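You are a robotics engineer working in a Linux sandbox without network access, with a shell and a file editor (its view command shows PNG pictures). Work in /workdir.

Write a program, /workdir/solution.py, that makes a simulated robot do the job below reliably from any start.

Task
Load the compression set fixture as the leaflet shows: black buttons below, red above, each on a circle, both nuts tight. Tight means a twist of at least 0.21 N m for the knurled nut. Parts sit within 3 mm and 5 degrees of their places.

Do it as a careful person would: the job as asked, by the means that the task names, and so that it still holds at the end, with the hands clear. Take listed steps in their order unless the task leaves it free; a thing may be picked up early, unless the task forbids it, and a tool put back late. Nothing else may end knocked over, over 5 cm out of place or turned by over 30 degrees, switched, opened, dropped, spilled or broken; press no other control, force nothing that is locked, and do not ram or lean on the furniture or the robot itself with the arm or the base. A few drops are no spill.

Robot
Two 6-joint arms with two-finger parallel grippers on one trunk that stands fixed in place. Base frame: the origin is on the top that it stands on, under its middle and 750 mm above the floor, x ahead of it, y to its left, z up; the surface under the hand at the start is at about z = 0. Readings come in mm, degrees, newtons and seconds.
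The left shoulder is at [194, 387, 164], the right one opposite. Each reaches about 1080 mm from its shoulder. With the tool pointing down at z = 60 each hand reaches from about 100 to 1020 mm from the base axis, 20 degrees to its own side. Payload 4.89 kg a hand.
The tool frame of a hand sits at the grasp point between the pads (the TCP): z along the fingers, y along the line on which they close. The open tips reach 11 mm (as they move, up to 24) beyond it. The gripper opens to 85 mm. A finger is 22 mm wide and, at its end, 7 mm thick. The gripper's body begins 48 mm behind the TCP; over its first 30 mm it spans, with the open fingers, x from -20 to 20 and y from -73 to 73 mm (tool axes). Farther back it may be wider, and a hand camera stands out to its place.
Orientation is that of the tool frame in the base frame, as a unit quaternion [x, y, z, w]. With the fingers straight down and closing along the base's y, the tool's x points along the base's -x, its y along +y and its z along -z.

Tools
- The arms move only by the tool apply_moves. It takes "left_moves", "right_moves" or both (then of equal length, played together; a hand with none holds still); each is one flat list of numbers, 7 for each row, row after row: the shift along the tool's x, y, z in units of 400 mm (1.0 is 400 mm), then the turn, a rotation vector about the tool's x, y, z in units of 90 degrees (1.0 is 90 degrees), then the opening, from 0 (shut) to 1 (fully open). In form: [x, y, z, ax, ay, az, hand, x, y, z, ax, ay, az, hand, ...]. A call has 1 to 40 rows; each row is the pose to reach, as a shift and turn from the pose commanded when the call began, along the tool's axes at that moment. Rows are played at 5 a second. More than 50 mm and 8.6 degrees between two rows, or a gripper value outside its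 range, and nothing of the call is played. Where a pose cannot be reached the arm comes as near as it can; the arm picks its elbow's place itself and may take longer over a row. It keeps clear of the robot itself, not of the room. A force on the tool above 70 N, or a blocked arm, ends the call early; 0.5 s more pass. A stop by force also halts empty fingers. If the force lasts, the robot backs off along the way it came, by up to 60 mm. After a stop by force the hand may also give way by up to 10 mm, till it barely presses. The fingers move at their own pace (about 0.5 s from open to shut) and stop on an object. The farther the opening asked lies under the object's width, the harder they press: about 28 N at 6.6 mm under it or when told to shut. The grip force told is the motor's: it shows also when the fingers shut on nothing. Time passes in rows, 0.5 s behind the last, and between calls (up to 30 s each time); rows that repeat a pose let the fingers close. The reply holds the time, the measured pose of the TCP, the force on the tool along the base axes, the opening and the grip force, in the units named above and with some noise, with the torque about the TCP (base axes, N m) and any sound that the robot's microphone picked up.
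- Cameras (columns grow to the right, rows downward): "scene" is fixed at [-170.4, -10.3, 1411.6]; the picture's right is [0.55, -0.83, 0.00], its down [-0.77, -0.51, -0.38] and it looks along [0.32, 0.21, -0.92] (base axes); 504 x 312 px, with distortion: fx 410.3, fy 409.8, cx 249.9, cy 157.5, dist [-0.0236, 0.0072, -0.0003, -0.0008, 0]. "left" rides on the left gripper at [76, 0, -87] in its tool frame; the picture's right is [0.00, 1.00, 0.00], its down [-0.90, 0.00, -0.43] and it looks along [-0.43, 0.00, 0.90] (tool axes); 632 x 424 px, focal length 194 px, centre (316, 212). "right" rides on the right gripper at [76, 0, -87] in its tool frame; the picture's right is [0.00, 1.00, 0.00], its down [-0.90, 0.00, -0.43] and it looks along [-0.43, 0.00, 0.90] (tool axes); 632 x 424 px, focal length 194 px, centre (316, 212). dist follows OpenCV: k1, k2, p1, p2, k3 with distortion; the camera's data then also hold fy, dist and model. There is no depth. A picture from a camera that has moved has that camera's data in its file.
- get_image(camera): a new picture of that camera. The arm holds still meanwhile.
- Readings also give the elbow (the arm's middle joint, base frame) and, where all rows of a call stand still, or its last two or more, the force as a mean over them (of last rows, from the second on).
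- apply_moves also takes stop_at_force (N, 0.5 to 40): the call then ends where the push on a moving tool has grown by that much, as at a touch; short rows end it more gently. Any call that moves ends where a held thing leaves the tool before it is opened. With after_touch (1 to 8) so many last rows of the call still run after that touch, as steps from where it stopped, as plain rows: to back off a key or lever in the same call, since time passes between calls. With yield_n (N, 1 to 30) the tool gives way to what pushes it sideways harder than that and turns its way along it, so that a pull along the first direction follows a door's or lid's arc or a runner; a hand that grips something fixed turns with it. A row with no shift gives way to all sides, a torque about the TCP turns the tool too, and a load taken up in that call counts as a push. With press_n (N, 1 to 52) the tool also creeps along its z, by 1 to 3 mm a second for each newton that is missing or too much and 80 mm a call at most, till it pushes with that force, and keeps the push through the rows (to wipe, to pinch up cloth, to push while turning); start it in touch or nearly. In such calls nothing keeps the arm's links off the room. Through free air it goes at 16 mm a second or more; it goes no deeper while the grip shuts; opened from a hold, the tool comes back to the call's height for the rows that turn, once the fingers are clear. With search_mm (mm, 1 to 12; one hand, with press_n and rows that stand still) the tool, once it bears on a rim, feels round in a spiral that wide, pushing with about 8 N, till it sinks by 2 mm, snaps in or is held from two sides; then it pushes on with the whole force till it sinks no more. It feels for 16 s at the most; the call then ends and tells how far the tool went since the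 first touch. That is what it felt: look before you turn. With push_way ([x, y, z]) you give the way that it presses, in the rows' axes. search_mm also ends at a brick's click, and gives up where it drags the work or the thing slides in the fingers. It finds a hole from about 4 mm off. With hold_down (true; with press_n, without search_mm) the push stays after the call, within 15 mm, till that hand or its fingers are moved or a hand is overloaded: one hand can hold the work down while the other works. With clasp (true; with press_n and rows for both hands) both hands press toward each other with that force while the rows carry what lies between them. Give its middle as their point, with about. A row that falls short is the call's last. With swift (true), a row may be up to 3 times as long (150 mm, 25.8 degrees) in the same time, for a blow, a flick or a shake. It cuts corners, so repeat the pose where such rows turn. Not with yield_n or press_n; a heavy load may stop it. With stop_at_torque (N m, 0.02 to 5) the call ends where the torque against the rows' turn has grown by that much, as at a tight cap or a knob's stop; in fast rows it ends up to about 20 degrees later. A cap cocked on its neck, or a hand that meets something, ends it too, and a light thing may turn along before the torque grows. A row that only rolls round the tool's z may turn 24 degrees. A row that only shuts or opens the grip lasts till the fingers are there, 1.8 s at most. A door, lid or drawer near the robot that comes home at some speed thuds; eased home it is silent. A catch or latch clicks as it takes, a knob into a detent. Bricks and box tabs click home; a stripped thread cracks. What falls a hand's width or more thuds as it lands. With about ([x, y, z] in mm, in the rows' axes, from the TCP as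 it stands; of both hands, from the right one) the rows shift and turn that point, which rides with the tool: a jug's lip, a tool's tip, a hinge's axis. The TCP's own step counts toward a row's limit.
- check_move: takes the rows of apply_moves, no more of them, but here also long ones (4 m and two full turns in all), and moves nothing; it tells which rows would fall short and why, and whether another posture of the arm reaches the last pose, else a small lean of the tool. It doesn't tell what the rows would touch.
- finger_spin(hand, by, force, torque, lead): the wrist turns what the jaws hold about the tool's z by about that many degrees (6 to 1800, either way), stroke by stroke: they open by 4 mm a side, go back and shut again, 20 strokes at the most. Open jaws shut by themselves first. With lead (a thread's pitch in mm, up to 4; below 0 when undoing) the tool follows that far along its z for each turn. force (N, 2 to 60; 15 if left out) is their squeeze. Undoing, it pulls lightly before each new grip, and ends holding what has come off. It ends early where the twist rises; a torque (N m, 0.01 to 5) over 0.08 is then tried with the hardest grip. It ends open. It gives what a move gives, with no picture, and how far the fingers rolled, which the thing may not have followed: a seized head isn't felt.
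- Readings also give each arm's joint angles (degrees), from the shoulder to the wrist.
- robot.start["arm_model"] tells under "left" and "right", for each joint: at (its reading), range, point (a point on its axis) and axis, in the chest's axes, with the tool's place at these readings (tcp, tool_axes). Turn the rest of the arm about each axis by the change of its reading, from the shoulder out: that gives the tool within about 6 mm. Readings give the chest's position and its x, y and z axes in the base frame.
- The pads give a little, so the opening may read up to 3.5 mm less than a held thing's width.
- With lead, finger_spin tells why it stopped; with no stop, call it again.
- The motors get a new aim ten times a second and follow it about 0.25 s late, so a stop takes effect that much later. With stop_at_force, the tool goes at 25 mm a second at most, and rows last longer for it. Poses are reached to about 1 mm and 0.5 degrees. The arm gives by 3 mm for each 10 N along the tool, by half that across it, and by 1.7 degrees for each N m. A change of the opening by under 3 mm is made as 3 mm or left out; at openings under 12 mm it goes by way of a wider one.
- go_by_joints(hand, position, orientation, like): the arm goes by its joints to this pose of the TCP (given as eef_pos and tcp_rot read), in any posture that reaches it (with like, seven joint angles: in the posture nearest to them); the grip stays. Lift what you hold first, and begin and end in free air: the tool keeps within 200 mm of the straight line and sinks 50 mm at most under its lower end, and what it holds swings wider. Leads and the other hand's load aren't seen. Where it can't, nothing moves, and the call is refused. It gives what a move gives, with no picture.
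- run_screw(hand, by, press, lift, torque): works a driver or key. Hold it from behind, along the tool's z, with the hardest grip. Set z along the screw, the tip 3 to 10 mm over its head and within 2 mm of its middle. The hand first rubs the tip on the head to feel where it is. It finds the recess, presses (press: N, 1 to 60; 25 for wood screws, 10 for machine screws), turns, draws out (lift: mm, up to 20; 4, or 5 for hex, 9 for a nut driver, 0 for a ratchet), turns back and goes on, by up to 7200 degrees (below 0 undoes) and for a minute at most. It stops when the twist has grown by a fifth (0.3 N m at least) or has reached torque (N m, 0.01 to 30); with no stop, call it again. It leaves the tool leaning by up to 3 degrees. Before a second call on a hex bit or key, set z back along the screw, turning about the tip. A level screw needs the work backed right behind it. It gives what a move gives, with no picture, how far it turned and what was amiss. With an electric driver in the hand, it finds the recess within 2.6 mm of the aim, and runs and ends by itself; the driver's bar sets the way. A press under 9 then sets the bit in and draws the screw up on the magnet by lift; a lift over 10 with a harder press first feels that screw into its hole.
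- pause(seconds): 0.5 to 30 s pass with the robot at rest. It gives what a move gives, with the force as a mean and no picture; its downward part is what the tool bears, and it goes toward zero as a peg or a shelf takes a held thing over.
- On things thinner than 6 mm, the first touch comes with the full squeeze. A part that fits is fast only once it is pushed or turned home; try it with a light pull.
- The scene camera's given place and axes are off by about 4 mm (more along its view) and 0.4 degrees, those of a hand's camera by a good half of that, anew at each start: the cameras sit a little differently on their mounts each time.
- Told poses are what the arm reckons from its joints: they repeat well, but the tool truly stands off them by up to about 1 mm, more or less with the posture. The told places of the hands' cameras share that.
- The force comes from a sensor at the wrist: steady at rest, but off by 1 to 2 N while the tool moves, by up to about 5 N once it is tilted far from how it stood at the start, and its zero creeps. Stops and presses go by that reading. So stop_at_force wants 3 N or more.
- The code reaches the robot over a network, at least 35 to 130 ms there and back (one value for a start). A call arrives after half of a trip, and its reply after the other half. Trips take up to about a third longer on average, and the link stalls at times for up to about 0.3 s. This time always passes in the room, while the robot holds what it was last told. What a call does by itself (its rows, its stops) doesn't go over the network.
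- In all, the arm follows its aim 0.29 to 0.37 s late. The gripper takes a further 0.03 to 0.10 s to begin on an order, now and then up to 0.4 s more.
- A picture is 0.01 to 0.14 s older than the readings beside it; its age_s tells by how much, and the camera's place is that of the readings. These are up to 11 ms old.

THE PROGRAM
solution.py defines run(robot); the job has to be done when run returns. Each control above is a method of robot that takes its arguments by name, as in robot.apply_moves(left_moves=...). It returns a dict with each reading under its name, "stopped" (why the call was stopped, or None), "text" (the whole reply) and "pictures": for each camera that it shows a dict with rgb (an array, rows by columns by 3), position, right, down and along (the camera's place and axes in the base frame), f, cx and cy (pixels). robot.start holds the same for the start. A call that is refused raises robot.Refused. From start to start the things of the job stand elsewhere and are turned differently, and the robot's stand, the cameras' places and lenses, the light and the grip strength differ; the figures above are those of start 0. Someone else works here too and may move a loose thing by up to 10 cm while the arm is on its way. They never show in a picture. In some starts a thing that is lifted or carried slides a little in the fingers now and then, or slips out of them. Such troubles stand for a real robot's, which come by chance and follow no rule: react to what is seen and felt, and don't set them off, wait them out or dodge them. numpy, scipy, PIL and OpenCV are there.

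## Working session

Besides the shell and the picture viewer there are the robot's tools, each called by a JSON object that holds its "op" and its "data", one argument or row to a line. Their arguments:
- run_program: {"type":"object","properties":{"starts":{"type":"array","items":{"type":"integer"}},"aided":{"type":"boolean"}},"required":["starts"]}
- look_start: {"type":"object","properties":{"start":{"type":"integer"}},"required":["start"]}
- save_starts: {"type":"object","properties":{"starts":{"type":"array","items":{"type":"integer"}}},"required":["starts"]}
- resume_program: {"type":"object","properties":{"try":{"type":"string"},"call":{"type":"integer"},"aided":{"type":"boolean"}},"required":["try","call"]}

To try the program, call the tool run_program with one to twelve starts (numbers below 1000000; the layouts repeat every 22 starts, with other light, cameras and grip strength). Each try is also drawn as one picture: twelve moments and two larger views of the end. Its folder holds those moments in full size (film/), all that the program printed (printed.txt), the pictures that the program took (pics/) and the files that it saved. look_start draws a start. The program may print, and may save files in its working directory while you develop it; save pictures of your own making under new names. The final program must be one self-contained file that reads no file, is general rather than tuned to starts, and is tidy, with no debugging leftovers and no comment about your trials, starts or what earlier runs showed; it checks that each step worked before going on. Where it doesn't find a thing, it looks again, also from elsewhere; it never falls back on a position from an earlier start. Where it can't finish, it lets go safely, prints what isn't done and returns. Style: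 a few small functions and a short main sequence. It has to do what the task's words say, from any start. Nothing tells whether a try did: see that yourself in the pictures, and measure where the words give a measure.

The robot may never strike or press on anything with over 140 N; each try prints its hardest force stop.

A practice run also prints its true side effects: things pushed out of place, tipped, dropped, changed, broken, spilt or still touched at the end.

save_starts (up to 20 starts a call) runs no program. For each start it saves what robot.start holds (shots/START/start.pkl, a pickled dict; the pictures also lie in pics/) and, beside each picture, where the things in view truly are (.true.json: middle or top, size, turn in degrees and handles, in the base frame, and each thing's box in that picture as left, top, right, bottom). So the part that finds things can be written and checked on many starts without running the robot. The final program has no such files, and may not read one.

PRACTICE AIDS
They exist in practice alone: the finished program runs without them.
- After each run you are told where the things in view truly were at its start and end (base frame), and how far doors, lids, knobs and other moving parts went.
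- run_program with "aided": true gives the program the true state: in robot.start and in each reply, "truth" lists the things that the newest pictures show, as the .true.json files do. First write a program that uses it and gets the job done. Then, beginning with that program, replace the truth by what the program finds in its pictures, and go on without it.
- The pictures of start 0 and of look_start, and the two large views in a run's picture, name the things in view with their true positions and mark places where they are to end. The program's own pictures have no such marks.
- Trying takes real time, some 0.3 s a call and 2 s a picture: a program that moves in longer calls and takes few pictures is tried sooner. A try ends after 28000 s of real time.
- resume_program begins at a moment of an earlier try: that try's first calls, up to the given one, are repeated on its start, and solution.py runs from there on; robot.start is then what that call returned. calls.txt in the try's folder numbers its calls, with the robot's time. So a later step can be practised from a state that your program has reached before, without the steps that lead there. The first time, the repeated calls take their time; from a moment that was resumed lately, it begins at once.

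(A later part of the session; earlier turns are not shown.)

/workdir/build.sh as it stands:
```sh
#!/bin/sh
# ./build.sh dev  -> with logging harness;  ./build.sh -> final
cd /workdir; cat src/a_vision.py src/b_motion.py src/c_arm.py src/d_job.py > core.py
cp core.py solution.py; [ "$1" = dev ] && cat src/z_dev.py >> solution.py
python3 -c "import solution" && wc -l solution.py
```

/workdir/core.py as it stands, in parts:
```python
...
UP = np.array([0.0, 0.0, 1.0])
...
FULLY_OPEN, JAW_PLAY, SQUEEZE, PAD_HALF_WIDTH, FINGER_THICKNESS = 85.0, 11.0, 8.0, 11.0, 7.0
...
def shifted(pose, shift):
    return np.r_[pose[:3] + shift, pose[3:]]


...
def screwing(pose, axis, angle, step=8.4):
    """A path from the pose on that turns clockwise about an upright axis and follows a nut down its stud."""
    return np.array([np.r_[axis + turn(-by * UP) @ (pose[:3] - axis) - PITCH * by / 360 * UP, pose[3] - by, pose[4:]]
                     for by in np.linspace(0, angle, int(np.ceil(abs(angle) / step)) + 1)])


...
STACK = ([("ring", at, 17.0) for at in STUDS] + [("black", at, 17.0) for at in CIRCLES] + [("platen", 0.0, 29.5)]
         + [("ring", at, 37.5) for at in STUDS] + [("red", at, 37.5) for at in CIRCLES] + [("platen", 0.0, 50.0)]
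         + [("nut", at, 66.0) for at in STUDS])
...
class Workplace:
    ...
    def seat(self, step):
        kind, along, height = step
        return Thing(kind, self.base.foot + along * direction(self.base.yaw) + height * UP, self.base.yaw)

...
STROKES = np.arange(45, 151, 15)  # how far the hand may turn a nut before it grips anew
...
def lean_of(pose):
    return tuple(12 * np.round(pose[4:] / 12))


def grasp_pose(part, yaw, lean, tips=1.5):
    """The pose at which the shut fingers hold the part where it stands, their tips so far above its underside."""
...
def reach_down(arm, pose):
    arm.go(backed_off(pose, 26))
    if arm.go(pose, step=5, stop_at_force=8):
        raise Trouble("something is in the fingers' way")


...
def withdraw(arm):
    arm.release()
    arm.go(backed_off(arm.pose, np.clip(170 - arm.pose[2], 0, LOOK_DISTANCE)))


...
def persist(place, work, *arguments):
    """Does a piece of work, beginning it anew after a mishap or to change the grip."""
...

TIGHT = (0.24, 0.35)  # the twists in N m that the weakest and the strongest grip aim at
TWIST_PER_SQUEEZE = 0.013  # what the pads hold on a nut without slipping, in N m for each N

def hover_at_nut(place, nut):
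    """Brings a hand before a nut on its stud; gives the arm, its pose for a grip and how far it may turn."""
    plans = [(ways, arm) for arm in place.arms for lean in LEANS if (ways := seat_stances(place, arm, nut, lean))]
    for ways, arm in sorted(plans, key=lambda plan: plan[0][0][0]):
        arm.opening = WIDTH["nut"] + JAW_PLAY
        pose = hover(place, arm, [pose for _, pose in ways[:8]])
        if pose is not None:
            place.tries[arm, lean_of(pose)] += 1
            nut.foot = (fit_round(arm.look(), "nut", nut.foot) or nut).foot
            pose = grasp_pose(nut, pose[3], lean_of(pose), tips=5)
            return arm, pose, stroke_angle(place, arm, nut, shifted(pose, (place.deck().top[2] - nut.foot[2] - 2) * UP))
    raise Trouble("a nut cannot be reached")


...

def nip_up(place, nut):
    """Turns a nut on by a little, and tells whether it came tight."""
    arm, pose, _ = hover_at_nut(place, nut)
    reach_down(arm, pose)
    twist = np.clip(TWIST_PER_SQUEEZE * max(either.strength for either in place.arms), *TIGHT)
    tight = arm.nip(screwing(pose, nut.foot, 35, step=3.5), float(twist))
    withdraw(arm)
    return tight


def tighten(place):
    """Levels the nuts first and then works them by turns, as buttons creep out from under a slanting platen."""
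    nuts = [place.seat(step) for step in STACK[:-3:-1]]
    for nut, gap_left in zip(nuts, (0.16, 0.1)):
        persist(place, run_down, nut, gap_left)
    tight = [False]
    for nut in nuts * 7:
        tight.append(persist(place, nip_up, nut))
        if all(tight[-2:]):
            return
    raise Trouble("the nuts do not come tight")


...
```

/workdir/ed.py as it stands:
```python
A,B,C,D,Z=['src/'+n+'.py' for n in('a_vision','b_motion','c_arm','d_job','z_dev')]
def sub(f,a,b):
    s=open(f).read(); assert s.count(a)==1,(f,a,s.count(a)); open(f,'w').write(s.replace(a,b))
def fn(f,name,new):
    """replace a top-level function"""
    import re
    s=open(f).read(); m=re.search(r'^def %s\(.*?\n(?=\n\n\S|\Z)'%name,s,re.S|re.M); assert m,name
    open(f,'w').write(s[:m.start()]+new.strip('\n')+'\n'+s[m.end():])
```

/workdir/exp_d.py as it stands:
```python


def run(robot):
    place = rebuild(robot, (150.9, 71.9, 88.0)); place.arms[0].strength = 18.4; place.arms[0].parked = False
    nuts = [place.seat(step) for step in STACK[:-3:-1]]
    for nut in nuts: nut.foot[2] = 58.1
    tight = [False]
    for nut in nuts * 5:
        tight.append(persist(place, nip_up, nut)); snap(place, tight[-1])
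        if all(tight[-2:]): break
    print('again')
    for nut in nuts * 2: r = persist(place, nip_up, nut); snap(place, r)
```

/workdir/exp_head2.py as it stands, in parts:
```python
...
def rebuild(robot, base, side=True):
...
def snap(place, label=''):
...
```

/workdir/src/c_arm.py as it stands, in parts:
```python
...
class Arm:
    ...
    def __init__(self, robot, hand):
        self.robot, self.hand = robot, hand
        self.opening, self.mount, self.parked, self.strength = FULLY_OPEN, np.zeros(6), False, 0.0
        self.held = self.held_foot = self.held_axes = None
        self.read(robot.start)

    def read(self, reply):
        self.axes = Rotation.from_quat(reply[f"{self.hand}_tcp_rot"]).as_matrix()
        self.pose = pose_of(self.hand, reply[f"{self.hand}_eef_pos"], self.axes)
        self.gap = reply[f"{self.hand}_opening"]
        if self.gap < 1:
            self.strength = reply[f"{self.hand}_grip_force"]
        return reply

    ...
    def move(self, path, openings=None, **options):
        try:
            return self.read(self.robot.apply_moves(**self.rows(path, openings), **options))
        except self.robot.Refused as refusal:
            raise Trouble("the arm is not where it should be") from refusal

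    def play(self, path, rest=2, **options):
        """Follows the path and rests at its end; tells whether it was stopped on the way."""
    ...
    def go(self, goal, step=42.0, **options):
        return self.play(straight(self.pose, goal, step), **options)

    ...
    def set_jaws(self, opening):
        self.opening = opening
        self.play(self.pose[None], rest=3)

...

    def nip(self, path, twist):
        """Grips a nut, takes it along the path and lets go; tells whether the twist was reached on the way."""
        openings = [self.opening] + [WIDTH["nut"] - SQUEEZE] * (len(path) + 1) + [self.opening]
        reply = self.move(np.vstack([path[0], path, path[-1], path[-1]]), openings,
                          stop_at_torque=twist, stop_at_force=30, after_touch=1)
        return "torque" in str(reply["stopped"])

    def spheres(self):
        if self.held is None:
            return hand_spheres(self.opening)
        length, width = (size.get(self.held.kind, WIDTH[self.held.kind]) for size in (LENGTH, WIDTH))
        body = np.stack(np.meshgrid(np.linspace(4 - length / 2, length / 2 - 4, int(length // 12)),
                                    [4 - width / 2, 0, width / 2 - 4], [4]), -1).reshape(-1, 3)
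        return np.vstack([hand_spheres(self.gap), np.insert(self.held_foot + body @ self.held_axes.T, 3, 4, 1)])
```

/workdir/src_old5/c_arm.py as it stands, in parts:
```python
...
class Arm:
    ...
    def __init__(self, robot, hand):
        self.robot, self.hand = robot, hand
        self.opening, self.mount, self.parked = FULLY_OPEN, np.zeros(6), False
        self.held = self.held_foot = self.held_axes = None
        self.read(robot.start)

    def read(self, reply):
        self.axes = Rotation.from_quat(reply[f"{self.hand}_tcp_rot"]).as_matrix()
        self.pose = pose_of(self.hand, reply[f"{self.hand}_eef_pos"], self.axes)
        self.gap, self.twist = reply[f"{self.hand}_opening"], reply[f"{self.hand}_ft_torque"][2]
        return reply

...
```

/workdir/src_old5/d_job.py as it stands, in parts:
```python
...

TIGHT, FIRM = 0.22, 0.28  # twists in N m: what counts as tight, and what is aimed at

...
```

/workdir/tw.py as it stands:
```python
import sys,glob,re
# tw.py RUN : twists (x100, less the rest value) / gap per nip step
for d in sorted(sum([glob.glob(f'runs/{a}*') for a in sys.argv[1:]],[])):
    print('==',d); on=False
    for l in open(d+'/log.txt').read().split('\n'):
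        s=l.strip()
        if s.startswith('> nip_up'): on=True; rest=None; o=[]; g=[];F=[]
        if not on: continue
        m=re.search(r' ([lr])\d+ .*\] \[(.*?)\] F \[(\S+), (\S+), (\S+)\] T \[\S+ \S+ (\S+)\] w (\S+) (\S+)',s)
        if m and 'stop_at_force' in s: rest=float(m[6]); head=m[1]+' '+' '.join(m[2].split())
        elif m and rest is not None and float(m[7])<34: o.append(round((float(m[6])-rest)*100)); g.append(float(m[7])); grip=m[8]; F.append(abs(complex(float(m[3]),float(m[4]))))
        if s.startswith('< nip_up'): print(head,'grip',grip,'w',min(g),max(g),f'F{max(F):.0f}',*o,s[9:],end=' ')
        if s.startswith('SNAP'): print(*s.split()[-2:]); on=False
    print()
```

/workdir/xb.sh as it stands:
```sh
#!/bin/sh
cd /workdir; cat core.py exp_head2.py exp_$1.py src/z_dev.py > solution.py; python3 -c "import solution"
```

{"op": "resume_program", "data": {
  "try": "026_start34",
  "call": 562,
  "aided": true
}}

```text
start 34: the program ran to its end; ended at 1329 s after 181 calls; force stops 0; side effects: none; picture: runs/030_start34/film.png
truly, at the start (base frame, mm): fixture base middle [150.0, 72.0, 34.0], turned 88.0 degrees; set button middle [230.0, -57.0, 6.0], turned 67.0 degrees; set button middle [426.0, 8.0, 6.0], turned -158.0 degrees; set button middle [316.0, 43.0, 6.0], turned 65.0 degrees; spacer ring middle [232.0, 273.0, 5.0], turned -75.0 degrees; spacer ring middle [303.0, 282.0, 5.0], turned 63.0 degrees; platen middle [262.0, 559.0, 18.0], turned -123.0 degrees; set button middle [189.0, 355.0, 6.0], turned 31.0 degrees; set button middle [264.0, 201.0, 6.0], turned 138.0 degrees; set button middle [324.0, 182.0, 6.0], turned -163.0 degrees; spacer ring middle [365.0, 126.0, 5.0], turned -166.0 degrees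; spacer ring middle [389.0, 56.0, 5.0], turned -89.0 degrees; platen middle [343.0, 507.0, 18.0], turned -123.0 degrees; knurled nut middle [126.0, 228.0, 9.0], turned 49.0 degrees; knurled nut middle [309.0, 373.0, 9.0], turned 46.0 degrees; inner tube middle [310.0, -129.0, 12.0], turned -90.0 degrees
truly, at the end (base frame, mm): fixture base middle [150.0, 72.0, 34.0], turned 88.0 degrees; platen middle [150.0, 72.0, 53.0], turned 88.0 degrees; platen middle [149.0, 72.0, 33.0], turned 88.0 degrees; knurled nut middle [152.0, 148.0, 66.0], turned -57.0 degrees; knurled nut middle [147.0, -4.0, 66.0], turned 16.0 degrees; outer shell middle [240.0, -129.0, 12.0], turned -90.0 degrees; inner tube middle [310.0, -129.0, 12.0], turned -90.0 degrees; outer shell middle [240.0, -197.0, 12.0], turned -90.0 degrees; inner tube middle [310.0, -197.0, 12.0], turned -90.0 degrees; outer shell middle [240.0, -265.0, 12.0], turned -90.0 degrees; rubber charge middle [380.0, -152.0, 6.0], turned -94.0 degrees; inner tube middle [310.0, -265.0, 12.0], turned -90.0 degrees; guide pin middle [415.0, -326.0, 50.0], turned -90.0 degrees; rubber charge middle [380.0, -240.0, 6.0], turned -85.0 degrees; core pin middle [415.0, -378.0, 26.0], turned -90.0 degrees; leaflet middle [599.0, -460.0, 133.0], turned -90.0 degrees
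t1115 -40,1 0,0 39,-1 -40,-0 0,-1 39,-1 n67@77 n67@25 start
t1138 -40,1 0,0 39,-1 -40,-0 0,-1 39,-1 n67@77 n67@-10 False
t1152 -40,1 0,0 39,-1 -40,-0 0,-1 39,-1 n67@44 n67@-9 False
t1168 -40,1 0,0 39,-1 -40,-0 0,-1 39,-1 n67@44 n67@-34 False
t1181 -40,1 0,0 39,-1 -40,-0 0,-1 39,0 n66@27 n67@-33 False
t1197 -40,1 0,0 39,-1 -40,-0 0,-1 39,0 n66@28 n66@-42 False
t1211 -40,-0 0,0 39,-1 -40,-1 0,-1 39,0 n66@18 n66@-40 False
t1228 -41,-0 0,0 39,-1 -40,-1 0,-2 38,0 n66@20 n66@-47 False
t1243 -41,-0 -0,1 39,-1 -40,-2 0,-2 38,0 n66@17 n66@-46 False
t1258 -41,-0 -0,1 39,-1 -40,-2 0,-2 38,0 n66@18 n66@-53 False
t1272 -40,-0 -0,1 39,0 -40,-2 0,-3 38,0 n66@17 n66@-53 False
again
t1286 -41,-0 -0,1 39,0 -39,-2 0,-3 38,0 n66@18 n66@-54 True
t1300 -40,-0 -0,1 39,0 -39,-2 0,-3 38,0 n66@17 n66@-54 False
t1315 -40,-0 -0,1 39,0 -39,-2 0,-3 38,0 n66@18 n66@-57 False
t1329 -40,-0 -0,1 39,0 -39,-2 0,-3 38,0 n66@16 n66@-57 False
loaded 14 sim 1329s calls 181 pics 16 real 512s
```

```bash
cd /workdir && awk '/stop_at_torque/{print prev; print; getline; print} {prev=$0}' runs/030_start34/log.txt | sed -e "s/{'stop_at_torque.*1}//" | cut -c1-250 | tail -24
```

```text
  #94 t1220 l8 {'stop_at_force': 8} [153.4, 147.2, 87.1] [28.4  0.1 -0.1] F [0.4, -0.7, -0.5] T [0.06, 0.07, 0.02] w 43.1 0.2 
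  #95 t1225 l14  [152.9, 147.5, 86.6] [-7.1 -0.1  0.1] F [0.2, -0.6, -0.7] T [0.09, 0.03, -0.01] w 42.8 0.1 None
  #96 t1226 l4  [152.9, 147.5, 86.6] [-7.1 -0.1  0.1] F [0.5, -1.0, -0.6] T [0.14, 0.07, -0.01] w 54.0 0.0 
  #106 t1235 l8 {'stop_at_force': 8} [148.1, -4.5, 87.1] [-16.6   0.1   0.2] F [0.2, -0.9, -0.2] T [0.14, 0.04, 0.02] w 42.8 0.0 
  #107 t1239 l14  [147.5, -4.7, 86.3] [-51.6  -0.3  -0.1] F [-0.2, -0.9, -0.3] T [0.14, -0.03, 0.02] w 43.7 0.0 None
  #108 t1241 l4  [147.5, -4.7, 86.3] [-51.6  -0.3  -0.1] F [-0.1, -0.7, -0.1] T [0.1, -0.02, 0.02] w 55.7 0.0 
  #118 t1251 l8 {'stop_at_force': 8} [153.3, 147.4, 87.3] [28.4  0.4 -0. ] F [0.5, -0.2, 0.2] T [0.02, 0.05, 0.02] w 43.7 0.0 
  #119 t1255 l14  [152.5, 147.3, 85.4] [-7.  -0.2  0.1] F [0.1, -0.7, -0.5] T [0.09, 0.01, 0.02] w 43.7 0.1 None
  #120 t1257 l4  [152.5, 147.1, 86.2] [-7.  -0.2  0.1] F [0.3, -0.7, -0.2] T [0.11, 0.03, 0.02] w 54.9 0.1 
  #130 t1265 l8 {'stop_at_force': 8} [147.7, -4.9, 86.7] [-16.9   0.1   0.1] F [-0.1, -0.9, -0.2] T [0.14, -0.02, 0.03] w 42.8 0.1 
  #131 t1269 l14  [147.7, -5.2, 86.6] [-51.7   0.    0. ] F [0.2, -1.0, 0.1] T [0.13, 0.03, 0.02] w 43.7 0.2 None
  #132 t1271 l4  [147.7, -5.2, 86.6] [-51.7   0.    0. ] F [0.1, -1.2, -0.2] T [0.16, 0.02, 0.02] w 54.3 0.0 
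  #142 t1280 l8 {'stop_at_force': 8} [153.3, 147.2, 86.7] [28.4  0.1  0. ] F [0.1, -0.9, -0.2] T [0.12, 0.02, 0.03] w 43.7 0.2 
  #143 t1282 l14  [152.2, 147.1, 86.8] [19.  -0.2 -0. ] F [0.7, -0.4, 0.5] T [0.07, 0.03, 0.03] w 31.1 20.6 'stopped in row 7 (left hand): the torque grew by the amount asked; the commanded pose is now the measured one' stopped in row 7 (left hand): 
  #144 t1284 l4  [152.2, 147.1, 86.8] [19.3 -0.2 -0. ] F [0.1, -1.0, -0.4] T [0.15, 0.0, 0.02] w 42.8 0.0 
  #154 t1293 l8 {'stop_at_force': 8} [147.1, -4.8, 86.6] [-16.9  -0.1  -0.3] F [0.1, -0.5, -0.5] T [0.07, 0.02, 0.03] w 42.8 0.1 
  #155 t1297 l14  [147.9, -5.3, 86.6] [-51.8   0.1   0.1] F [0.4, -0.6, 0.2] T [0.07, 0.09, 0.02] w 43.7 0.0 None
  #156 t1298 l4  [147.9, -5.2, 86.6] [-51.8   0.1   0.1] F [-0.1, -0.8, -0.6] T [0.11, 0.02, 0.02] w 54.3 0.0 
  #166 t1308 l8 {'stop_at_force': 8} [152.7, 147.5, 86.9] [28.1 -0.2 -0.1] F [-0.3, -0.9, 0.0] T [0.12, -0.06, 0.04] w 43.7 0.0 
  #167 t1312 l14  [153.3, 147.4, 86.2] [-6.7 -0.1  0. ] F [-0.1, -1.0, -0.1] T [0.12, -0.04, 0.02] w 43.1 0.1 None
  #168 t1314 l4  [153.3, 147.4, 86.2] [-6.7 -0.1  0. ] F [-0.1, -0.8, -0.4] T [0.09, -0.03, 0.02] w 54.3 0.1 
  #178 t1322 l8 {'stop_at_force': 8} [147.9, -4.1, 87.0] [-16.8  -0.2  -0.1] F [0.0, -0.5, -0.6] T [0.07, -0.01, 0.02] w 43.1 0.1 
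  #179 t1326 l14  [147.7, -5.0, 86.5] [-51.7   0.    0. ] F [0.3, -0.8, -0.2] T [0.12, 0.02, 0.0] w 43.7 0.1 None
  #180 t1328 l4  [147.6, -5.0, 86.5] [-51.7   0.    0. ] F [0.6, -0.8, -0.4] T [0.12, 0.07, 0.0] w 54.3 0.1 
```

```bash
cd /workdir
python3 - <<'E'
from ed import *
sub(C,'''        reply = self.move(np.vstack([path[0], path, path[-1], path[-1]]), openings,
                          stop_at_torque=twist, stop_at_force=30, after_touch=1)
''','''        reply = self.move(np.vstack([path[0], path, path[-1], path[-1]]), openings, stop_at_torque=twist)
''')
E
./build.sh dev
cat > exp_e.py <<'E'


def run(robot):
    global SQUEEZE
    place = rebuild(robot, (150.9, 71.9, 88.0), side=False); place.arms[0].strength = 18.4
    nuts = [place.seat(step) for step in STACK[:-3:-1]]
    for nut in nuts: nut.foot[2] = 58.1
    for nut in nuts * 4: r = persist(place, nip_up, nut); snap(place, r)
    nut = nuts[1]; place.tries.clear()
    arm, pose, _ = hover_at_nut(place, nut); reach_down(arm, pose)
    for step, SQUEEZE, dz in ((3.5, 8, 0), (1.5, 8, 0), (3.5, 32, 0), (1.5, 32, 0), (2.5, 8, -3.5), (2.5, 8, 5), (2.5, 8, 0), (7, 8, 0)):
        for limit in (0.3, 0.27, 0.25, 0.23, 0.21, 0.19, 0.17):
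            p = shifted(pose, dz * UP); arm.go(p)
            if r := arm.nip(screwing(p, nut.foot, 35, step=step), limit):
                arm.set_jaws(43); break
        snap(place, f'step {step} squeeze {SQUEEZE} dz {dz}: {r} {limit}')
E
./xb.sh e
```

```text
1379 solution.py
```

{"op": "resume_program", "data": {
  "try": "026_start34",
  "call": 562,
  "aided": true
}}

```text
start 34: the program ran to its end; ended at 1453 s after 188 calls; force stops 0; side effects: none; picture: runs/031_start34/film.png
truly, at the start (base frame, mm): fixture base middle [150.0, 72.0, 34.0], turned 88.0 degrees; set button middle [230.0, -57.0, 6.0], turned 67.0 degrees; set button middle [426.0, 8.0, 6.0], turned -158.0 degrees; set button middle [316.0, 43.0, 6.0], turned 65.0 degrees; spacer ring middle [232.0, 273.0, 5.0], turned -75.0 degrees; spacer ring middle [303.0, 282.0, 5.0], turned 63.0 degrees; platen middle [262.0, 559.0, 18.0], turned -123.0 degrees; set button middle [189.0, 355.0, 6.0], turned 31.0 degrees; set button middle [264.0, 201.0, 6.0], turned 138.0 degrees; set button middle [324.0, 182.0, 6.0], turned -163.0 degrees; spacer ring middle [365.0, 126.0, 5.0], turned -166.0 degrees; spacer ring middle [389.0, 56.0, 5.0], turned -89.0 degrees; platen middle [343.0, 507.0, 18.0], turned -123.0 degrees; knurled nut middle [126.0, 228.0, 9.0], turned 49.0 degrees; knurled nut middle [309.0, 373.0, 9.0], turned 46.0 degrees; inner tube middle [310.0, -129.0, 12.0], turned -90.0 degrees
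truly, at the end (base frame, mm): fixture base middle [149.0, 71.0, 34.0], turned 88.0 degrees; platen middle [150.0, 72.0, 53.0], turned 88.0 degrees; platen middle [149.0, 72.0, 33.0], turned 88.0 degrees; knurled nut middle [153.0, 147.0, 67.0], turned -41.0 degrees; knurled nut middle [146.0, -5.0, 66.0], turned -1.0 degrees; outer shell middle [240.0, -129.0, 12.0], turned -90.0 degrees; inner tube middle [310.0, -129.0, 12.0], turned -90.0 degrees; outer shell middle [240.0, -197.0, 12.0], turned -90.0 degrees; inner tube middle [310.0, -197.0, 12.0], turned -90.0 degrees; outer shell middle [240.0, -265.0, 12.0], turned -90.0 degrees; inner tube middle [310.0, -265.0, 12.0], turned -90.0 degrees; rubber charge middle [380.0, -240.0, 6.0], turned -85.0 degrees; guide pin middle [415.0, -326.0, 50.0], turned -90.0 degrees
t1099 n67@77 n67@25 start
t1117 n67@77 n67@-8 False
t1131 n67@42 n67@-8 False
t1145 n67@43 n67@-32 False
t1160 n66@23 n67@-32 False
t1173 n66@24 n66@-38 True
t1188 n66@18 n67@-37 False
t1202 n66@19 n66@-44 False
t1214 n66@18 n66@-43 True
t1251 n66@9 n66@-41 step 3.5 squeeze 8 dz 0: True 0.21
t1275 n66@5 n66@-41 step 1.5 squeeze 8 dz 0: True 0.25
t1294 n66@3 n66@-41 step 3.5 squeeze 32 dz 0: True 0.25
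t1301 n66@2 n66@-41 step 1.5 squeeze 32 dz 0: True 0.3
t1322 n66@2 n66@-41 step 2.5 squeeze 8 dz -3.5: True 0.25
t1367 n66@0 n67@-41 step 2.5 squeeze 8 dz 5: True 0.19
t1417 n66@-1 n67@-41 step 2.5 squeeze 8 dz 0: True 0.17
t1453 n66@-1 n67@-41 step 7 squeeze 8 dz 0: True 0.17
loaded 14 sim 1453s calls 188 pics 10 real 1022s
```

```bash
cd /workdir && grep "torque grew" runs/031_start34/log.txt | sed -e "s/(left hand).*//" | cut -c1-200; grep -E "w 31|w 30" runs/031_start34/log.txt | grep -v grew | head -3 | cut -c1-200
```

```text
  #63 t1170 r14 {'stop_at_torque': 0.24} [152.1, 148.1, 86.5] [123.1   0.2  -0.4] F [-0.1, -0.7, 2.0] T [0.08, -0.11, 0.01] w 31.1 19.9 'stopped in row 10 (right hand): the torque grew by the amount a
  #99 t1211 r14 {'stop_at_torque': 0.24} [146.3, -3.5, 86.3] [143.   -0.1   0.1] F [0.8, 0.1, 1.0] T [0.02, 0.04, -0.12] w 31.9 21.8 'stopped in row 5 (right hand): the torque grew by the amount asked
#120 t1249 r14 {'stop_at_torque': 0.21} [147.1, -4.2, 86.6] [148.    0.3   0.2] F [-0.5, -1.2, 1.1] T [0.24, -0.03, -0.15] w 31.6 21.0 'stopped in row 3 (right hand): the torque grew by the amount ask
#127 t1273 r28 {'stop_at_torque': 0.25} [146.6, -4.2, 86.5] [139.3  -0.1  -0.1] F [0.8, 0.6, 0.8] T [0.04, 0.08, -0.07] w 30.8 20.3 'stopped in row 10 (right hand): the torque grew by the amount asked
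#134 t1292 r14 {'stop_at_torque': 0.25} [146.7, -4.3, 87.0] [136.4  -0.   -0.1] F [0.4, 0.2, 1.4] T [0.03, 0.08, -0.1] w 31.1 24.8 'stopped in row 8 (right hand): the torque grew by the amount asked; 
#137 t1300 r28 {'stop_at_torque': 0.3} [146.4, -4.0, 86.6] [135.2   0.1  -0. ] F [0.9, 0.5, 0.3] T [-0.1, 0.12, 0.03] w 31.1 26.6 'stopped in row 12 (right hand): the torque grew by the amount asked; 
#144 t1320 r18 {'stop_at_torque': 0.25} [146.1, -3.8, 83.3] [136.6   0.1  -0.1] F [1.0, -0.2, 1.4] T [0.04, 0.11, -0.24] w 30.8 19.7 'stopped in row 8 (right hand): the torque grew by the amount asked
#157 t1365 r18 {'stop_at_torque': 0.19} [146.4, -4.5, 91.6] [134.4  -0.3  -0. ] F [0.7, -0.8, 1.5] T [0.11, 0.04, -0.12] w 30.8 21.9 'stopped in row 10 (right hand): the torque grew by the amount aske
#172 t1415 r18 {'stop_at_torque': 0.17} [146.4, -4.9, 86.5] [133.2   0.3   0. ] F [1.9, 1.5, 0.3] T [0.06, 0.23, -0.1] w 30.8 21.8 'stopped in row 10 (right hand): the torque grew by the amount asked;
#187 t1452 r9 {'stop_at_torque': 0.17} [146.0, -4.4, 86.7] [148.1   0.1  -0.1] F [0.9, 1.0, 0.3] T [-0.14, 0.17, 0.0] w 31.9 21.4 'stopped in row 3 (right hand): the torque grew by the amount asked; t
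```

```bash
cd /workdir
python3 - <<'E'
from ed import *
import re
s=open(C).read(); a=s.index('    def nip('); b=s.index('    def spheres(')
s=s[:a]+'''    def nip(self, path, twist=None):
        """Takes a nut along the path in the hardest grip and lets go, unless the twist is reached; tells if it was."""
        stop = {"stop_at_torque": float(twist)} if twist else {}
        reply = self.move(np.vstack([path, path[-1], path[-1]]), [0] * (len(path) + 1) + [self.opening], **stop)
        return "torque" in str(reply["stopped"])

'''+s[b:]; open(C,'w').write(s)
fn(D,'nip_up','''
def nip_up(place, nut):
    """Turns a nut on by a little, and tells whether it came tight."""
    arm, pose, _ = hover_at_nut(place, nut)
    reach_down(arm, pose)
    twist = np.clip(TWIST_PER_SQUEEZE * max(either.strength for either in place.arms), *TIGHT)
    tight = arm.nip(screwing(pose, nut.foot, 35, step=2.5), twist)
    if tight:
        arm.nip(screwing(arm.pose, nut.foot, 5)[1:])  # a stop takes the hand back a little
    withdraw(arm)
    return tight
''')
sub(D,"pose = grasp_pose(nut, pose[3], lean_of(pose), tips=5)","pose = grasp_pose(nut, pose[3], lean_of(pose), tips=3)")
sub(D,"for nut in nuts * 7:","for nut in nuts * 6:")
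E
./build.sh dev; ./xb.sh d
```

```text
1381 solution.py
```

{"op": "resume_program", "data": {
  "try": "026_start34",
  "call": 562,
  "aided": true
}}

```text
start 34: the program ran to its end; ended at 1341 s after 183 calls; force stops 0; side effects: none; picture: runs/032_start34/film.png
truly, at the start (base frame, mm): fixture base middle [150.0, 72.0, 34.0], turned 88.0 degrees; set button middle [230.0, -57.0, 6.0], turned 67.0 degrees; set button middle [426.0, 8.0, 6.0], turned -158.0 degrees; set button middle [316.0, 43.0, 6.0], turned 65.0 degrees; spacer ring middle [232.0, 273.0, 5.0], turned -75.0 degrees; spacer ring middle [303.0, 282.0, 5.0], turned 63.0 degrees; platen middle [262.0, 559.0, 18.0], turned -123.0 degrees; set button middle [189.0, 355.0, 6.0], turned 31.0 degrees; set button middle [264.0, 201.0, 6.0], turned 138.0 degrees; set button middle [324.0, 182.0, 6.0], turned -163.0 degrees; spacer ring middle [365.0, 126.0, 5.0], turned -166.0 degrees; spacer ring middle [389.0, 56.0, 5.0], turned -89.0 degrees; platen middle [343.0, 507.0, 18.0], turned -123.0 degrees; knurled nut middle [126.0, 228.0, 9.0], turned 49.0 degrees; knurled nut middle [309.0, 373.0, 9.0], turned 46.0 degrees; inner tube middle [310.0, -129.0, 12.0], turned -90.0 degrees
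truly, at the end (base frame, mm): fixture base middle [150.0, 72.0, 34.0], turned 88.0 degrees; platen middle [150.0, 72.0, 53.0], turned 88.0 degrees; platen middle [149.0, 72.0, 33.0], turned 88.0 degrees; knurled nut middle [152.0, 148.0, 66.0], turned -62.0 degrees; knurled nut middle [147.0, -4.0, 66.0], turned 2.0 degrees; outer shell middle [240.0, -129.0, 12.0], turned -90.0 degrees; inner tube middle [310.0, -129.0, 12.0], turned -90.0 degrees; outer shell middle [240.0, -197.0, 12.0], turned -90.0 degrees; inner tube middle [310.0, -197.0, 12.0], turned -90.0 degrees; outer shell middle [240.0, -265.0, 12.0], turned -90.0 degrees; rubber charge middle [380.0, -152.0, 6.0], turned -94.0 degrees; inner tube middle [310.0, -265.0, 12.0], turned -90.0 degrees; guide pin middle [415.0, -326.0, 50.0], turned -90.0 degrees; rubber charge middle [380.0, -240.0, 6.0], turned -85.0 degrees; core pin middle [415.0, -378.0, 26.0], turned -90.0 degrees; leaflet middle [599.0, -460.0, 133.0], turned -90.0 degrees
t1117 -40,1 0,0 39,-1 -40,-0 0,-1 39,-1 n67@77 n67@25 start
t1140 -40,1 0,0 39,-1 -40,-0 0,-1 39,-1 n67@77 n67@-9 False
t1156 -40,1 0,0 39,-1 -40,-0 0,-1 39,-1 n67@50 n67@-9 False
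t1174 -40,1 0,0 39,-1 -40,-0 0,-1 39,0 n67@52 n66@-38 True
t1189 -40,1 0,0 39,-1 -40,-0 0,-1 39,0 n66@25 n67@-37 False
t1204 -40,-0 0,0 39,-1 -40,-0 0,-1 39,0 n66@26 n66@-49 False
t1220 -40,-0 0,0 39,-1 -40,-0 0,-1 39,0 n66@24 n66@-49 False
t1236 -40,-0 -0,1 39,-1 -40,-0 0,-1 38,0 n66@25 n66@-53 False
t1250 -40,-0 -0,1 39,-1 -40,-0 0,-1 38,0 n66@24 n66@-53 False
t1266 -40,-0 -0,1 39,0 -40,-0 0,-1 38,0 n66@24 n66@-58 False
t1280 -40,-0 -0,1 39,0 -40,-0 0,-1 38,0 n66@8 n66@-58 False
again
t1296 -40,-0 -0,1 39,0 -39,-0 0,-2 38,0 n66@9 n66@-62 False
t1311 -40,-0 -0,1 39,0 -39,-1 0,-2 38,0 n66@5 n66@-62 False
t1327 -40,-0 -0,2 39,0 -39,-1 0,-2 38,0 n66@5 n66@-62 True
t1341 -40,-0 -0,2 39,0 -39,-0 0,-2 38,0 n66@2 n66@-62 False
loaded 14 sim 1341s calls 183 pics 16 real 584s
```

```bash
cd /workdir && grep -A1 "stop_at_torque" runs/032_start34/log.txt | grep -v '^--' | sed -e "s/(left hand).*//;s/(right hand).*//" | cut -c1-200
```

```text
  #23 t1137 l17 {'stop_at_torque': 0.24} [153.5, 147.4, 84.6] [23.7  0.2 -0.1] F [0.0, -0.5, -0.1] T [0.06, 0.0, 0.01] w 42.8 0.1 None
  #24 t1139 l4  [153.5, 147.4, 84.6] [23.7  0.2 -0.1] F [0.3, -0.9, 0.2] T [0.12, 0.05, 0.01] w 54.0 0.0 
  #35 t1153 l17 {'stop_at_torque': 0.24} [147.9, -4.6, 84.4] [-51.8   0.2   0.2] F [0.7, -0.7, 0.2] T [0.11, 0.11, 0.0] w 43.7 0.1 None
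  #36 t1155 l4  [147.9, -4.6, 84.4] [-51.8   0.2   0.2] F [0.5, -1.2, 0.7] T [0.17, 0.08, 0.0] w 54.9 0.1 
  #47 t1169 l17 {'stop_at_torque': 0.24} [153.2, 147.5, 84.3] [ 3.1  0.1 -0.2] F [0.3, -0.6, 0.5] T [0.11, 0.09, -0.03] w 31.6 26.8 'stopped in row 13 
  #48 t1170 l3  [153.2, 147.5, 84.2] [-1.5 -0.  -0.2] F [-0.1, -0.8, -0.1] T [0.13, -0.04, 0.01] w 42.8 0.0 
  #60 t1185 l17 {'stop_at_torque': 0.24} [147.9, -4.6, 84.5] [-51.6  -0.3  -0.1] F [0.7, -0.7, -0.2] T [0.11, 0.08, 0.01] w 43.1 0.0 None
  #61 t1187 l4  [147.9, -4.6, 84.5] [-51.6  -0.3  -0.1] F [0.5, -0.4, 0.1] T [0.06, 0.06, 0.02] w 54.0 0.0 
  #72 t1201 l17 {'stop_at_torque': 0.24} [153.2, 147.2, 84.3] [-6.8 -0.3  0. ] F [0.1, -0.6, -0.4] T [0.09, 0.03, 0.02] w 43.1 0.1 None
  #73 t1203 l4  [153.3, 147.2, 84.3] [-6.8 -0.3  0. ] F [0.6, -0.7, -0.3] T [0.1, 0.08, 0.02] w 54.3 0.1 
  #84 t1216 l17 {'stop_at_torque': 0.24} [147.2, -4.3, 84.0] [-52.1  -0.2  -0.1] F [-0.1, -0.9, -0.4] T [0.13, -0.02, 0.02] w 43.1 0.1 None
  #85 t1218 l4  [147.4, -4.3, 84.5] [-52.1  -0.2  -0.1] F [-0.3, -0.7, -0.6] T [0.09, -0.04, 0.01] w 54.3 0.0 
  #96 t1232 l17 {'stop_at_torque': 0.24} [153.1, 147.5, 84.4] [-6.8  0.   0. ] F [-0.1, -0.6, -0.6] T [0.09, -0.03, 0.01] w 43.7 0.0 None
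  #97 t1234 l4  [153.1, 147.5, 84.4] [-6.8  0.   0. ] F [-0.2, -0.8, -0.3] T [0.13, -0.02, 0.0] w 55.7 0.1 
  #108 t1247 l17 {'stop_at_torque': 0.24} [147.4, -4.5, 84.2] [-52.    0.1   0.1] F [-0.2, -0.3, 0.1] T [0.05, -0.04, 0.02] w 43.1 0.0 None
  #109 t1248 l4  [147.4, -4.5, 84.2] [-52.    0.1   0.1] F [0.2, -0.6, 0.0] T [0.09, 0.02, 0.02] w 54.3 0.0 
  #120 t1262 l17 {'stop_at_torque': 0.24} [152.9, 147.3, 84.3] [-6.9  0.1 -0. ] F [0.6, -1.1, 0.0] T [0.16, 0.09, 0.02] w 42.8 0.0 None
  #121 t1264 l4  [152.9, 147.3, 84.3] [-6.9  0.1 -0. ] F [0.2, -1.1, 0.2] T [0.16, 0.04, 0.01] w 54.0 0.0 
  #132 t1276 l17 {'stop_at_torque': 0.24} [148.0, -5.1, 84.4] [-51.6   0.    0. ] F [0.1, -0.2, 0.1] T [0.04, 0.02, 0.02] w 43.1 0.0 None
  #133 t1278 l4  [148.0, -5.1, 84.4] [-51.6   0.    0. ] F [0.1, -0.6, 0.0] T [0.09, 0.01, 0.02] w 54.0 0.1 
  #144 t1293 l17 {'stop_at_torque': 0.24} [152.7, 147.4, 84.2] [-6.5 -0.  -0.1] F [0.1, -0.8, 0.2] T [0.12, 0.01, 0.01] w 43.1 0.0 None
  #145 t1295 l4  [152.7, 147.4, 84.2] [-6.5 -0.  -0.1] F [0.2, -0.7, -0.5] T [0.09, 0.02, 0.01] w 54.0 0.0 
  #156 t1307 l17 {'stop_at_torque': 0.24} [147.7, -4.9, 84.2] [-51.8   0.    0. ] F [-0.1, -0.6, -0.3] T [0.09, -0.02, 0.03] w 42.8 0.0 None
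  #157 t1309 l4  [147.6, -4.9, 84.1] [-51.8   0.    0. ] F [-0.2, -0.6, -0.3] T [0.08, -0.04, 0.03] w 54.0 0.1 
  #168 t1322 l17 {'stop_at_torque': 0.24} [152.5, 147.3, 84.6] [13.8 -0.2 -0.1] F [1.2, -1.4, -0.8] T [0.07, 0.07, -0.18] w 30.8 26.7 'stopped in row 8 
  #169 t1324 l3  [152.5, 147.4, 84.5] [ 8.9 -0.2 -0.1] F [0.3, -0.8, -0.1] T [0.1, 0.05, 0.02] w 43.1 0.1 
  #181 t1338 l17 {'stop_at_torque': 0.24} [147.6, -4.8, 84.4] [-51.6  -0.3   0.1] F [0.2, -0.7, -0.1] T [0.1, 0.04, 0.01] w 42.8 0.0 None
  #182 t1340 l4  [147.6, -4.8, 84.3] [-51.6  -0.3   0.1] F [0.1, -0.6, 0.0] T [0.08, 0.03, 0.01] w 53.5 0.0 
```

```bash
cd /workdir
cat > exp_f.py <<'E'


def run(robot):
    place = rebuild(robot, (150.9, 71.9, 88.0), side=False); place.arms[0].strength = 18.4
    nuts = [place.seat(step) for step in STACK[:-3:-1]]
    for nut in nuts: nut.foot[2] = 58.1
    for nut in nuts * 2: r = persist(place, nip_up, nut); snap(place, r)
    for nut, force, torque in zip(nuts * 3, (60, 60, 15, 15, 60, 60), (0.25, 0.25, 0.3, 0.3, 0.4, 0.4)):
        place.tries.clear()
        arm, pose, _ = hover_at_nut(place, nut); reach_down(arm, pose); t = robot.t
        r = arm.read(robot.finger_spin(hand=arm.hand, by=40, force=force, torque=torque, lead=1.5))
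        print([l for l in r['text'].split('\n') if not l.startswith(('time', 'left', 'right', 'chest'))], round(robot.t - t))
        withdraw(arm); snap(place, f'{force} {torque}')
    place.tries.clear()
    for nut in nuts:
        arm, pose, _ = hover_at_nut(place, nut); reach_down(arm, pose); arm.set_jaws(0); o = []
        for _ in range(16):
            r = arm.move(screwing(arm.pose, nut.foot, 2)[1:]); o.append(f"{r[arm.hand + '_ft_torque'][2]:.2f}/{arm.gap}")
        print(*o); withdraw(arm); snap(place); place.tries.clear()
E
./xb.sh f
```

```text
(no output)
```

{"op": "resume_program", "data": {
  "try": "026_start34",
  "call": 562,
  "aided": true
}}

```text
start 34: the program ran to its end; ended at 1362 s after 181 calls; force stops 0; side effects: none; picture: runs/033_start34/film.png
truly, at the start (base frame, mm): fixture base middle [150.0, 72.0, 34.0], turned 88.0 degrees; set button middle [230.0, -57.0, 6.0], turned 67.0 degrees; set button middle [426.0, 8.0, 6.0], turned -158.0 degrees; set button middle [316.0, 43.0, 6.0], turned 65.0 degrees; spacer ring middle [232.0, 273.0, 5.0], turned -75.0 degrees; spacer ring middle [303.0, 282.0, 5.0], turned 63.0 degrees; platen middle [262.0, 559.0, 18.0], turned -123.0 degrees; set button middle [189.0, 355.0, 6.0], turned 31.0 degrees; set button middle [264.0, 201.0, 6.0], turned 138.0 degrees; set button middle [324.0, 182.0, 6.0], turned -163.0 degrees; spacer ring middle [365.0, 126.0, 5.0], turned -166.0 degrees; spacer ring middle [389.0, 56.0, 5.0], turned -89.0 degrees; platen middle [343.0, 507.0, 18.0], turned -123.0 degrees; knurled nut middle [126.0, 228.0, 9.0], turned 49.0 degrees; knurled nut middle [309.0, 373.0, 9.0], turned 46.0 degrees; inner tube middle [310.0, -129.0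, 12.0], turned -90.0 degrees
truly, at the end (base frame, mm): fixture base middle [150.0, 72.0, 34.0], turned 88.0 degrees; platen middle [150.0, 72.0, 53.0], turned 88.0 degrees; platen middle [149.0, 72.0, 33.0], turned 88.0 degrees; knurled nut middle [152.0, 148.0, 66.0], turned -47.0 degrees; knurled nut middle [147.0, -4.0, 66.0], turned 4.0 degrees; outer shell middle [240.0, -129.0, 12.0], turned -90.0 degrees; inner tube middle [310.0, -129.0, 12.0], turned -90.0 degrees; outer shell middle [240.0, -197.0, 12.0], turned -90.0 degrees; inner tube middle [310.0, -197.0, 12.0], turned -90.0 degrees; outer shell middle [240.0, -265.0, 12.0], turned -90.0 degrees; rubber charge middle [380.0, -152.0, 6.0], turned -94.0 degrees; inner tube middle [310.0, -265.0, 12.0], turned -90.0 degrees; rubber charge middle [380.0, -240.0, 6.0], turned -85.0 degrees; guide pin middle [415.0, -326.0, 50.0], turned -90.0 degrees
t1099 n67@77 n67@25 start
t1118 n67@77 n67@-9 False
t1133 n67@41 n67@-9 False
t1148 n67@42 n66@-43 False
t1163 n66@10 n66@-42 False
['fingers rolled: 0.0', 'strokes: 2', 'stopped: the twist at the wrist rose to the torque asked for'] 13
t1187 n66@12 n66@-44 60 0.25
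['fingers rolled: 0.0', 'strokes: 2', 'stopped: the twist at the wrist rose to the torque asked for'] 14
t1210 n66@11 n66@-43 60 0.25
['fingers rolled: 8.0', 'strokes: 2', 'stopped: the twist at the wrist rose to the torque asked for'] 13
t1233 n66@15 n66@-46 15 0.3
['fingers rolled: 0.0', 'strokes: 2', 'stopped: the twist at the wrist rose to the torque asked for'] 13
t1256 n66@7 n66@-44 15 0.3
['fingers rolled: 40.0', 'strokes: 2'] 15
t1281 n66@7 n66@-47 60 0.4
['fingers rolled: 7.0', 'strokes: 2', 'stopped: the twist at the wrist rose to the torque asked for'] 14
t1305 n66@6 n66@-47 60 0.4
0.10/31.9 0.11/31.6 0.03/31.6 -0.02/31.6 -0.16/31.1 0.03/31.1 0.12/30.8 0.25/30.8 0.26/31.1 0.26/31.1 0.18/31.6 0.25/31.6 0.20/31.6 0.01/31.9 0.11/31.9 0.10/31.9
t1334 n66@5 n66@-47 
-0.02/31.6 -0.04/31.1 0.07/31.1 0.16/30.8 0.30/30.8 0.39/31.1 0.31/31.1 0.31/31.6 0.22/31.6 0.26/31.6 0.09/31.9 0.23/31.9 0.16/31.9 0.07/31.9 0.09/31.6 0.03/31.6
t1362 n66@4 n66@-47 
loaded 14 sim 1362s calls 181 pics 13 real 957s
```

```bash
cd /workdir
python3 - <<'E'
from ed import *
s=open(C).read(); a=s.index('    def nip('); b=s.index('    def spheres(')
open(C,'w').write(s[:a]+s[b:])
sub(C,'''        self.gap = reply[f"{self.hand}_opening"]
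        if self.gap < 1:
            self.strength = reply[f"{self.hand}_grip_force"]
''','''        self.gap, self.twist = reply[f"{self.hand}_opening"], reply[f"{self.hand}_ft_torque"][2]
''')
sub(C,'''        self.opening, self.mount, self.parked, self.strength = FULLY_OPEN, np.zeros(6), False, 0.0
''','''        self.opening, self.mount, self.parked = FULLY_OPEN, np.zeros(6), False
''')
fn(D,'nip_up','''
def nip_up(place, nut):
    """Turns a nut on by a little, in steps at which the twist is read, and tells whether it is tight."""
    arm, pose, _ = hover_at_nut(place, nut)
    reach_down(arm, pose)
    at_rest, highest, arm.opening = arm.twist, 0, 0
    arm.play(pose[None], rest=0)
    for turned in range(4, STROKES[0], 4):
        arm.play(screwing(arm.pose, nut.foot, 4)[1:], rest=0)
        highest = max(highest, arm.twist - at_rest)
        if highest > FIRM or highest < TIGHT and turned > 30:
            break
    withdraw(arm)
    return highest > TIGHT
''')
sub(D,'''TIGHT = (0.24, 0.35)  # the twists in N m that the weakest and the strongest grip aim at
TWIST_PER_SQUEEZE = 0.013  # what the pads hold on a nut without slipping, in N m for each N''','''TIGHT, FIRM = 0.22, 0.28  # twists in N m: what counts as tight, and what is aimed at''')
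sub(D,"for nut in nuts * 6:","for nut in nuts * 7:")
E
./build.sh dev; sed -i 's/place.arms\[0\].strength = 18.4; //' exp_d.py; sed -i 's/for nut in nuts \* 2: r/for nut in nuts: r/' exp_d.py; ./xb.sh d
```

```text
1375 solution.py
```

{"op": "resume_program", "data": {
  "try": "026_start34",
  "call": 562,
  "aided": true
}}

```text
start 34: the program ran to its end; ended at 1349 s after 244 calls; force stops 0; side effects: none; picture: runs/034_start34/film.png
truly, at the start (base frame, mm): fixture base middle [150.0, 72.0, 34.0], turned 88.0 degrees; set button middle [230.0, -57.0, 6.0], turned 67.0 degrees; set button middle [426.0, 8.0, 6.0], turned -158.0 degrees; set button middle [316.0, 43.0, 6.0], turned 65.0 degrees; spacer ring middle [232.0, 273.0, 5.0], turned -75.0 degrees; spacer ring middle [303.0, 282.0, 5.0], turned 63.0 degrees; platen middle [262.0, 559.0, 18.0], turned -123.0 degrees; set button middle [189.0, 355.0, 6.0], turned 31.0 degrees; set button middle [264.0, 201.0, 6.0], turned 138.0 degrees; set button middle [324.0, 182.0, 6.0], turned -163.0 degrees; spacer ring middle [365.0, 126.0, 5.0], turned -166.0 degrees; spacer ring middle [389.0, 56.0, 5.0], turned -89.0 degrees; platen middle [343.0, 507.0, 18.0], turned -123.0 degrees; knurled nut middle [126.0, 228.0, 9.0], turned 49.0 degrees; knurled nut middle [309.0, 373.0, 9.0], turned 46.0 degrees; inner tube middle [310.0, -129.0, 12.0], turned -90.0 degrees
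truly, at the end (base frame, mm): fixture base middle [151.0, 72.0, 34.0], turned 87.0 degrees; platen middle [151.0, 72.0, 53.0], turned 87.0 degrees; platen middle [150.0, 72.0, 33.0], turned 88.0 degrees; knurled nut middle [154.0, 148.0, 67.0], turned 20.0 degrees; knurled nut middle [147.0, -4.0, 66.0], turned -47.0 degrees; outer shell middle [240.0, -129.0, 12.0], turned -90.0 degrees; inner tube middle [310.0, -129.0, 12.0], turned -90.0 degrees; outer shell middle [240.0, -197.0, 12.0], turned -90.0 degrees; inner tube middle [310.0, -197.0, 12.0], turned -90.0 degrees; outer shell middle [240.0, -265.0, 12.0], turned -90.0 degrees; rubber charge middle [380.0, -152.0, 6.0], turned -94.0 degrees; inner tube middle [310.0, -265.0, 12.0], turned -90.0 degrees; guide pin middle [415.0, -326.0, 50.0], turned -90.0 degrees; rubber charge middle [380.0, -240.0, 6.0], turned -85.0 degrees; core pin middle [415.0, -378.0, 26.0], turned -90.0 degrees; leaflet middle [599.0, -460.0, 133.0], turned -90.0 degrees
t1115 -40,1 0,0 39,-1 -40,-0 0,-1 39,-1 n67@77 n67@25 start
t1144 -40,1 0,0 39,-1 -40,-0 0,-1 39,-1 n67@77 n67@-7 False
t1163 -40,1 0,0 39,-1 -40,-0 0,-1 39,-1 n67@46 n67@-7 False
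t1183 -40,1 0,0 39,-1 -40,-0 0,-1 39,0 n67@47 n67@-35 False
t1202 -40,-0 0,0 39,0 -40,-1 0,-1 39,0 n66@26 n67@143 False
t1222 -40,-0 0,0 39,0 -40,-1 0,-1 39,0 n66@26 n67@111 False
t1241 -40,-0 0,0 39,0 -40,-1 0,-1 39,0 n66@-5 n67@111 False
t1261 -40,-0 0,0 39,0 -40,-1 0,-1 39,0 n66@-5 n67@78 False
t1280 -40,-0 0,0 39,0 -40,-1 0,-1 39,0 n66@-35 n67@78 False
t1300 -40,-0 0,0 39,0 -40,-1 0,-1 39,0 n66@-35 n67@44 False
t1315 -40,-0 -0,1 39,0 -40,-1 0,-1 39,1 n66@-47 n67@44 True
again
t1334 -40,-0 -0,1 39,0 -40,-1 0,-1 39,1 n66@-47 n67@19 True
t1349 -40,-0 -0,1 39,0 -40,-1 0,-1 39,1 n66@-47 n67@20 True
loaded 14 sim 1349s calls 244 pics 14 real 675s
```

```bash
cd /workdir && python3 tw.py 034
```

```text
== runs/034_start34
l 58.2 -0.1 -0.1 grip 26.7 w 31.9 31.9 F6 -3 3 1 0 1 1 3 4 2 False n67@77 n67@-7
l -16.8 0.1 0.2 grip 26.7 w 31.6 31.6 F4 1 2 2 0 2 4 4 5 5 False n67@46 n67@-7
l 28. 0.1 -0.3 grip 26.1 w 31.6 31.9 F2 1 8 10 7 17 15 17 13 15 False n67@47 n67@-35
l -16.4 0.1 -0.4 grip 24.1 w 30.8 31.9 F5 -3 8 -2 10 5 4 1 2 3 False n66@26 n67@143
l 28.4 0. 0. grip 26.7 w 31.6 31.6 F2 -4 3 3 2 3 4 4 4 3 False n66@26 n67@111
l -16.9 -0.1 -0.5 grip 27.1 w 30.8 30.8 F4 2 2 5 4 3 3 4 4 3 False n66@-5 n67@111
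l 28.2 -0.5 -0. grip 27.1 w 31.6 31.6 F4 3 4 2 0 2 4 3 4 3 False n66@-5 n67@78
l -16.4 0. 0. grip 27.1 w 30.8 31.1 F3 -1 8 9 8 10 8 12 10 10 False n66@-35 n67@78
l 28.4 0.4 -0.1 grip 26.8 w 31.1 31.1 F2 6 8 7 7 3 6 5 14 11 False n66@-35 n67@44
l -16.8 -0.3 0.2 grip 26.6 w 30.8 31.1 F3 -5 9 8 18 30 True n66@-47 n67@44
l 28.2 0.2 0.2 grip 26.7 w 30.8 31.1 F4 2 11 17 14 18 24 24 29 True n66@-47 n67@19
l -16.7 0. 0. grip 26.2 w 30.8 31.9 F2 -1 13 0 6 33 True n66@-47 n67@20
```

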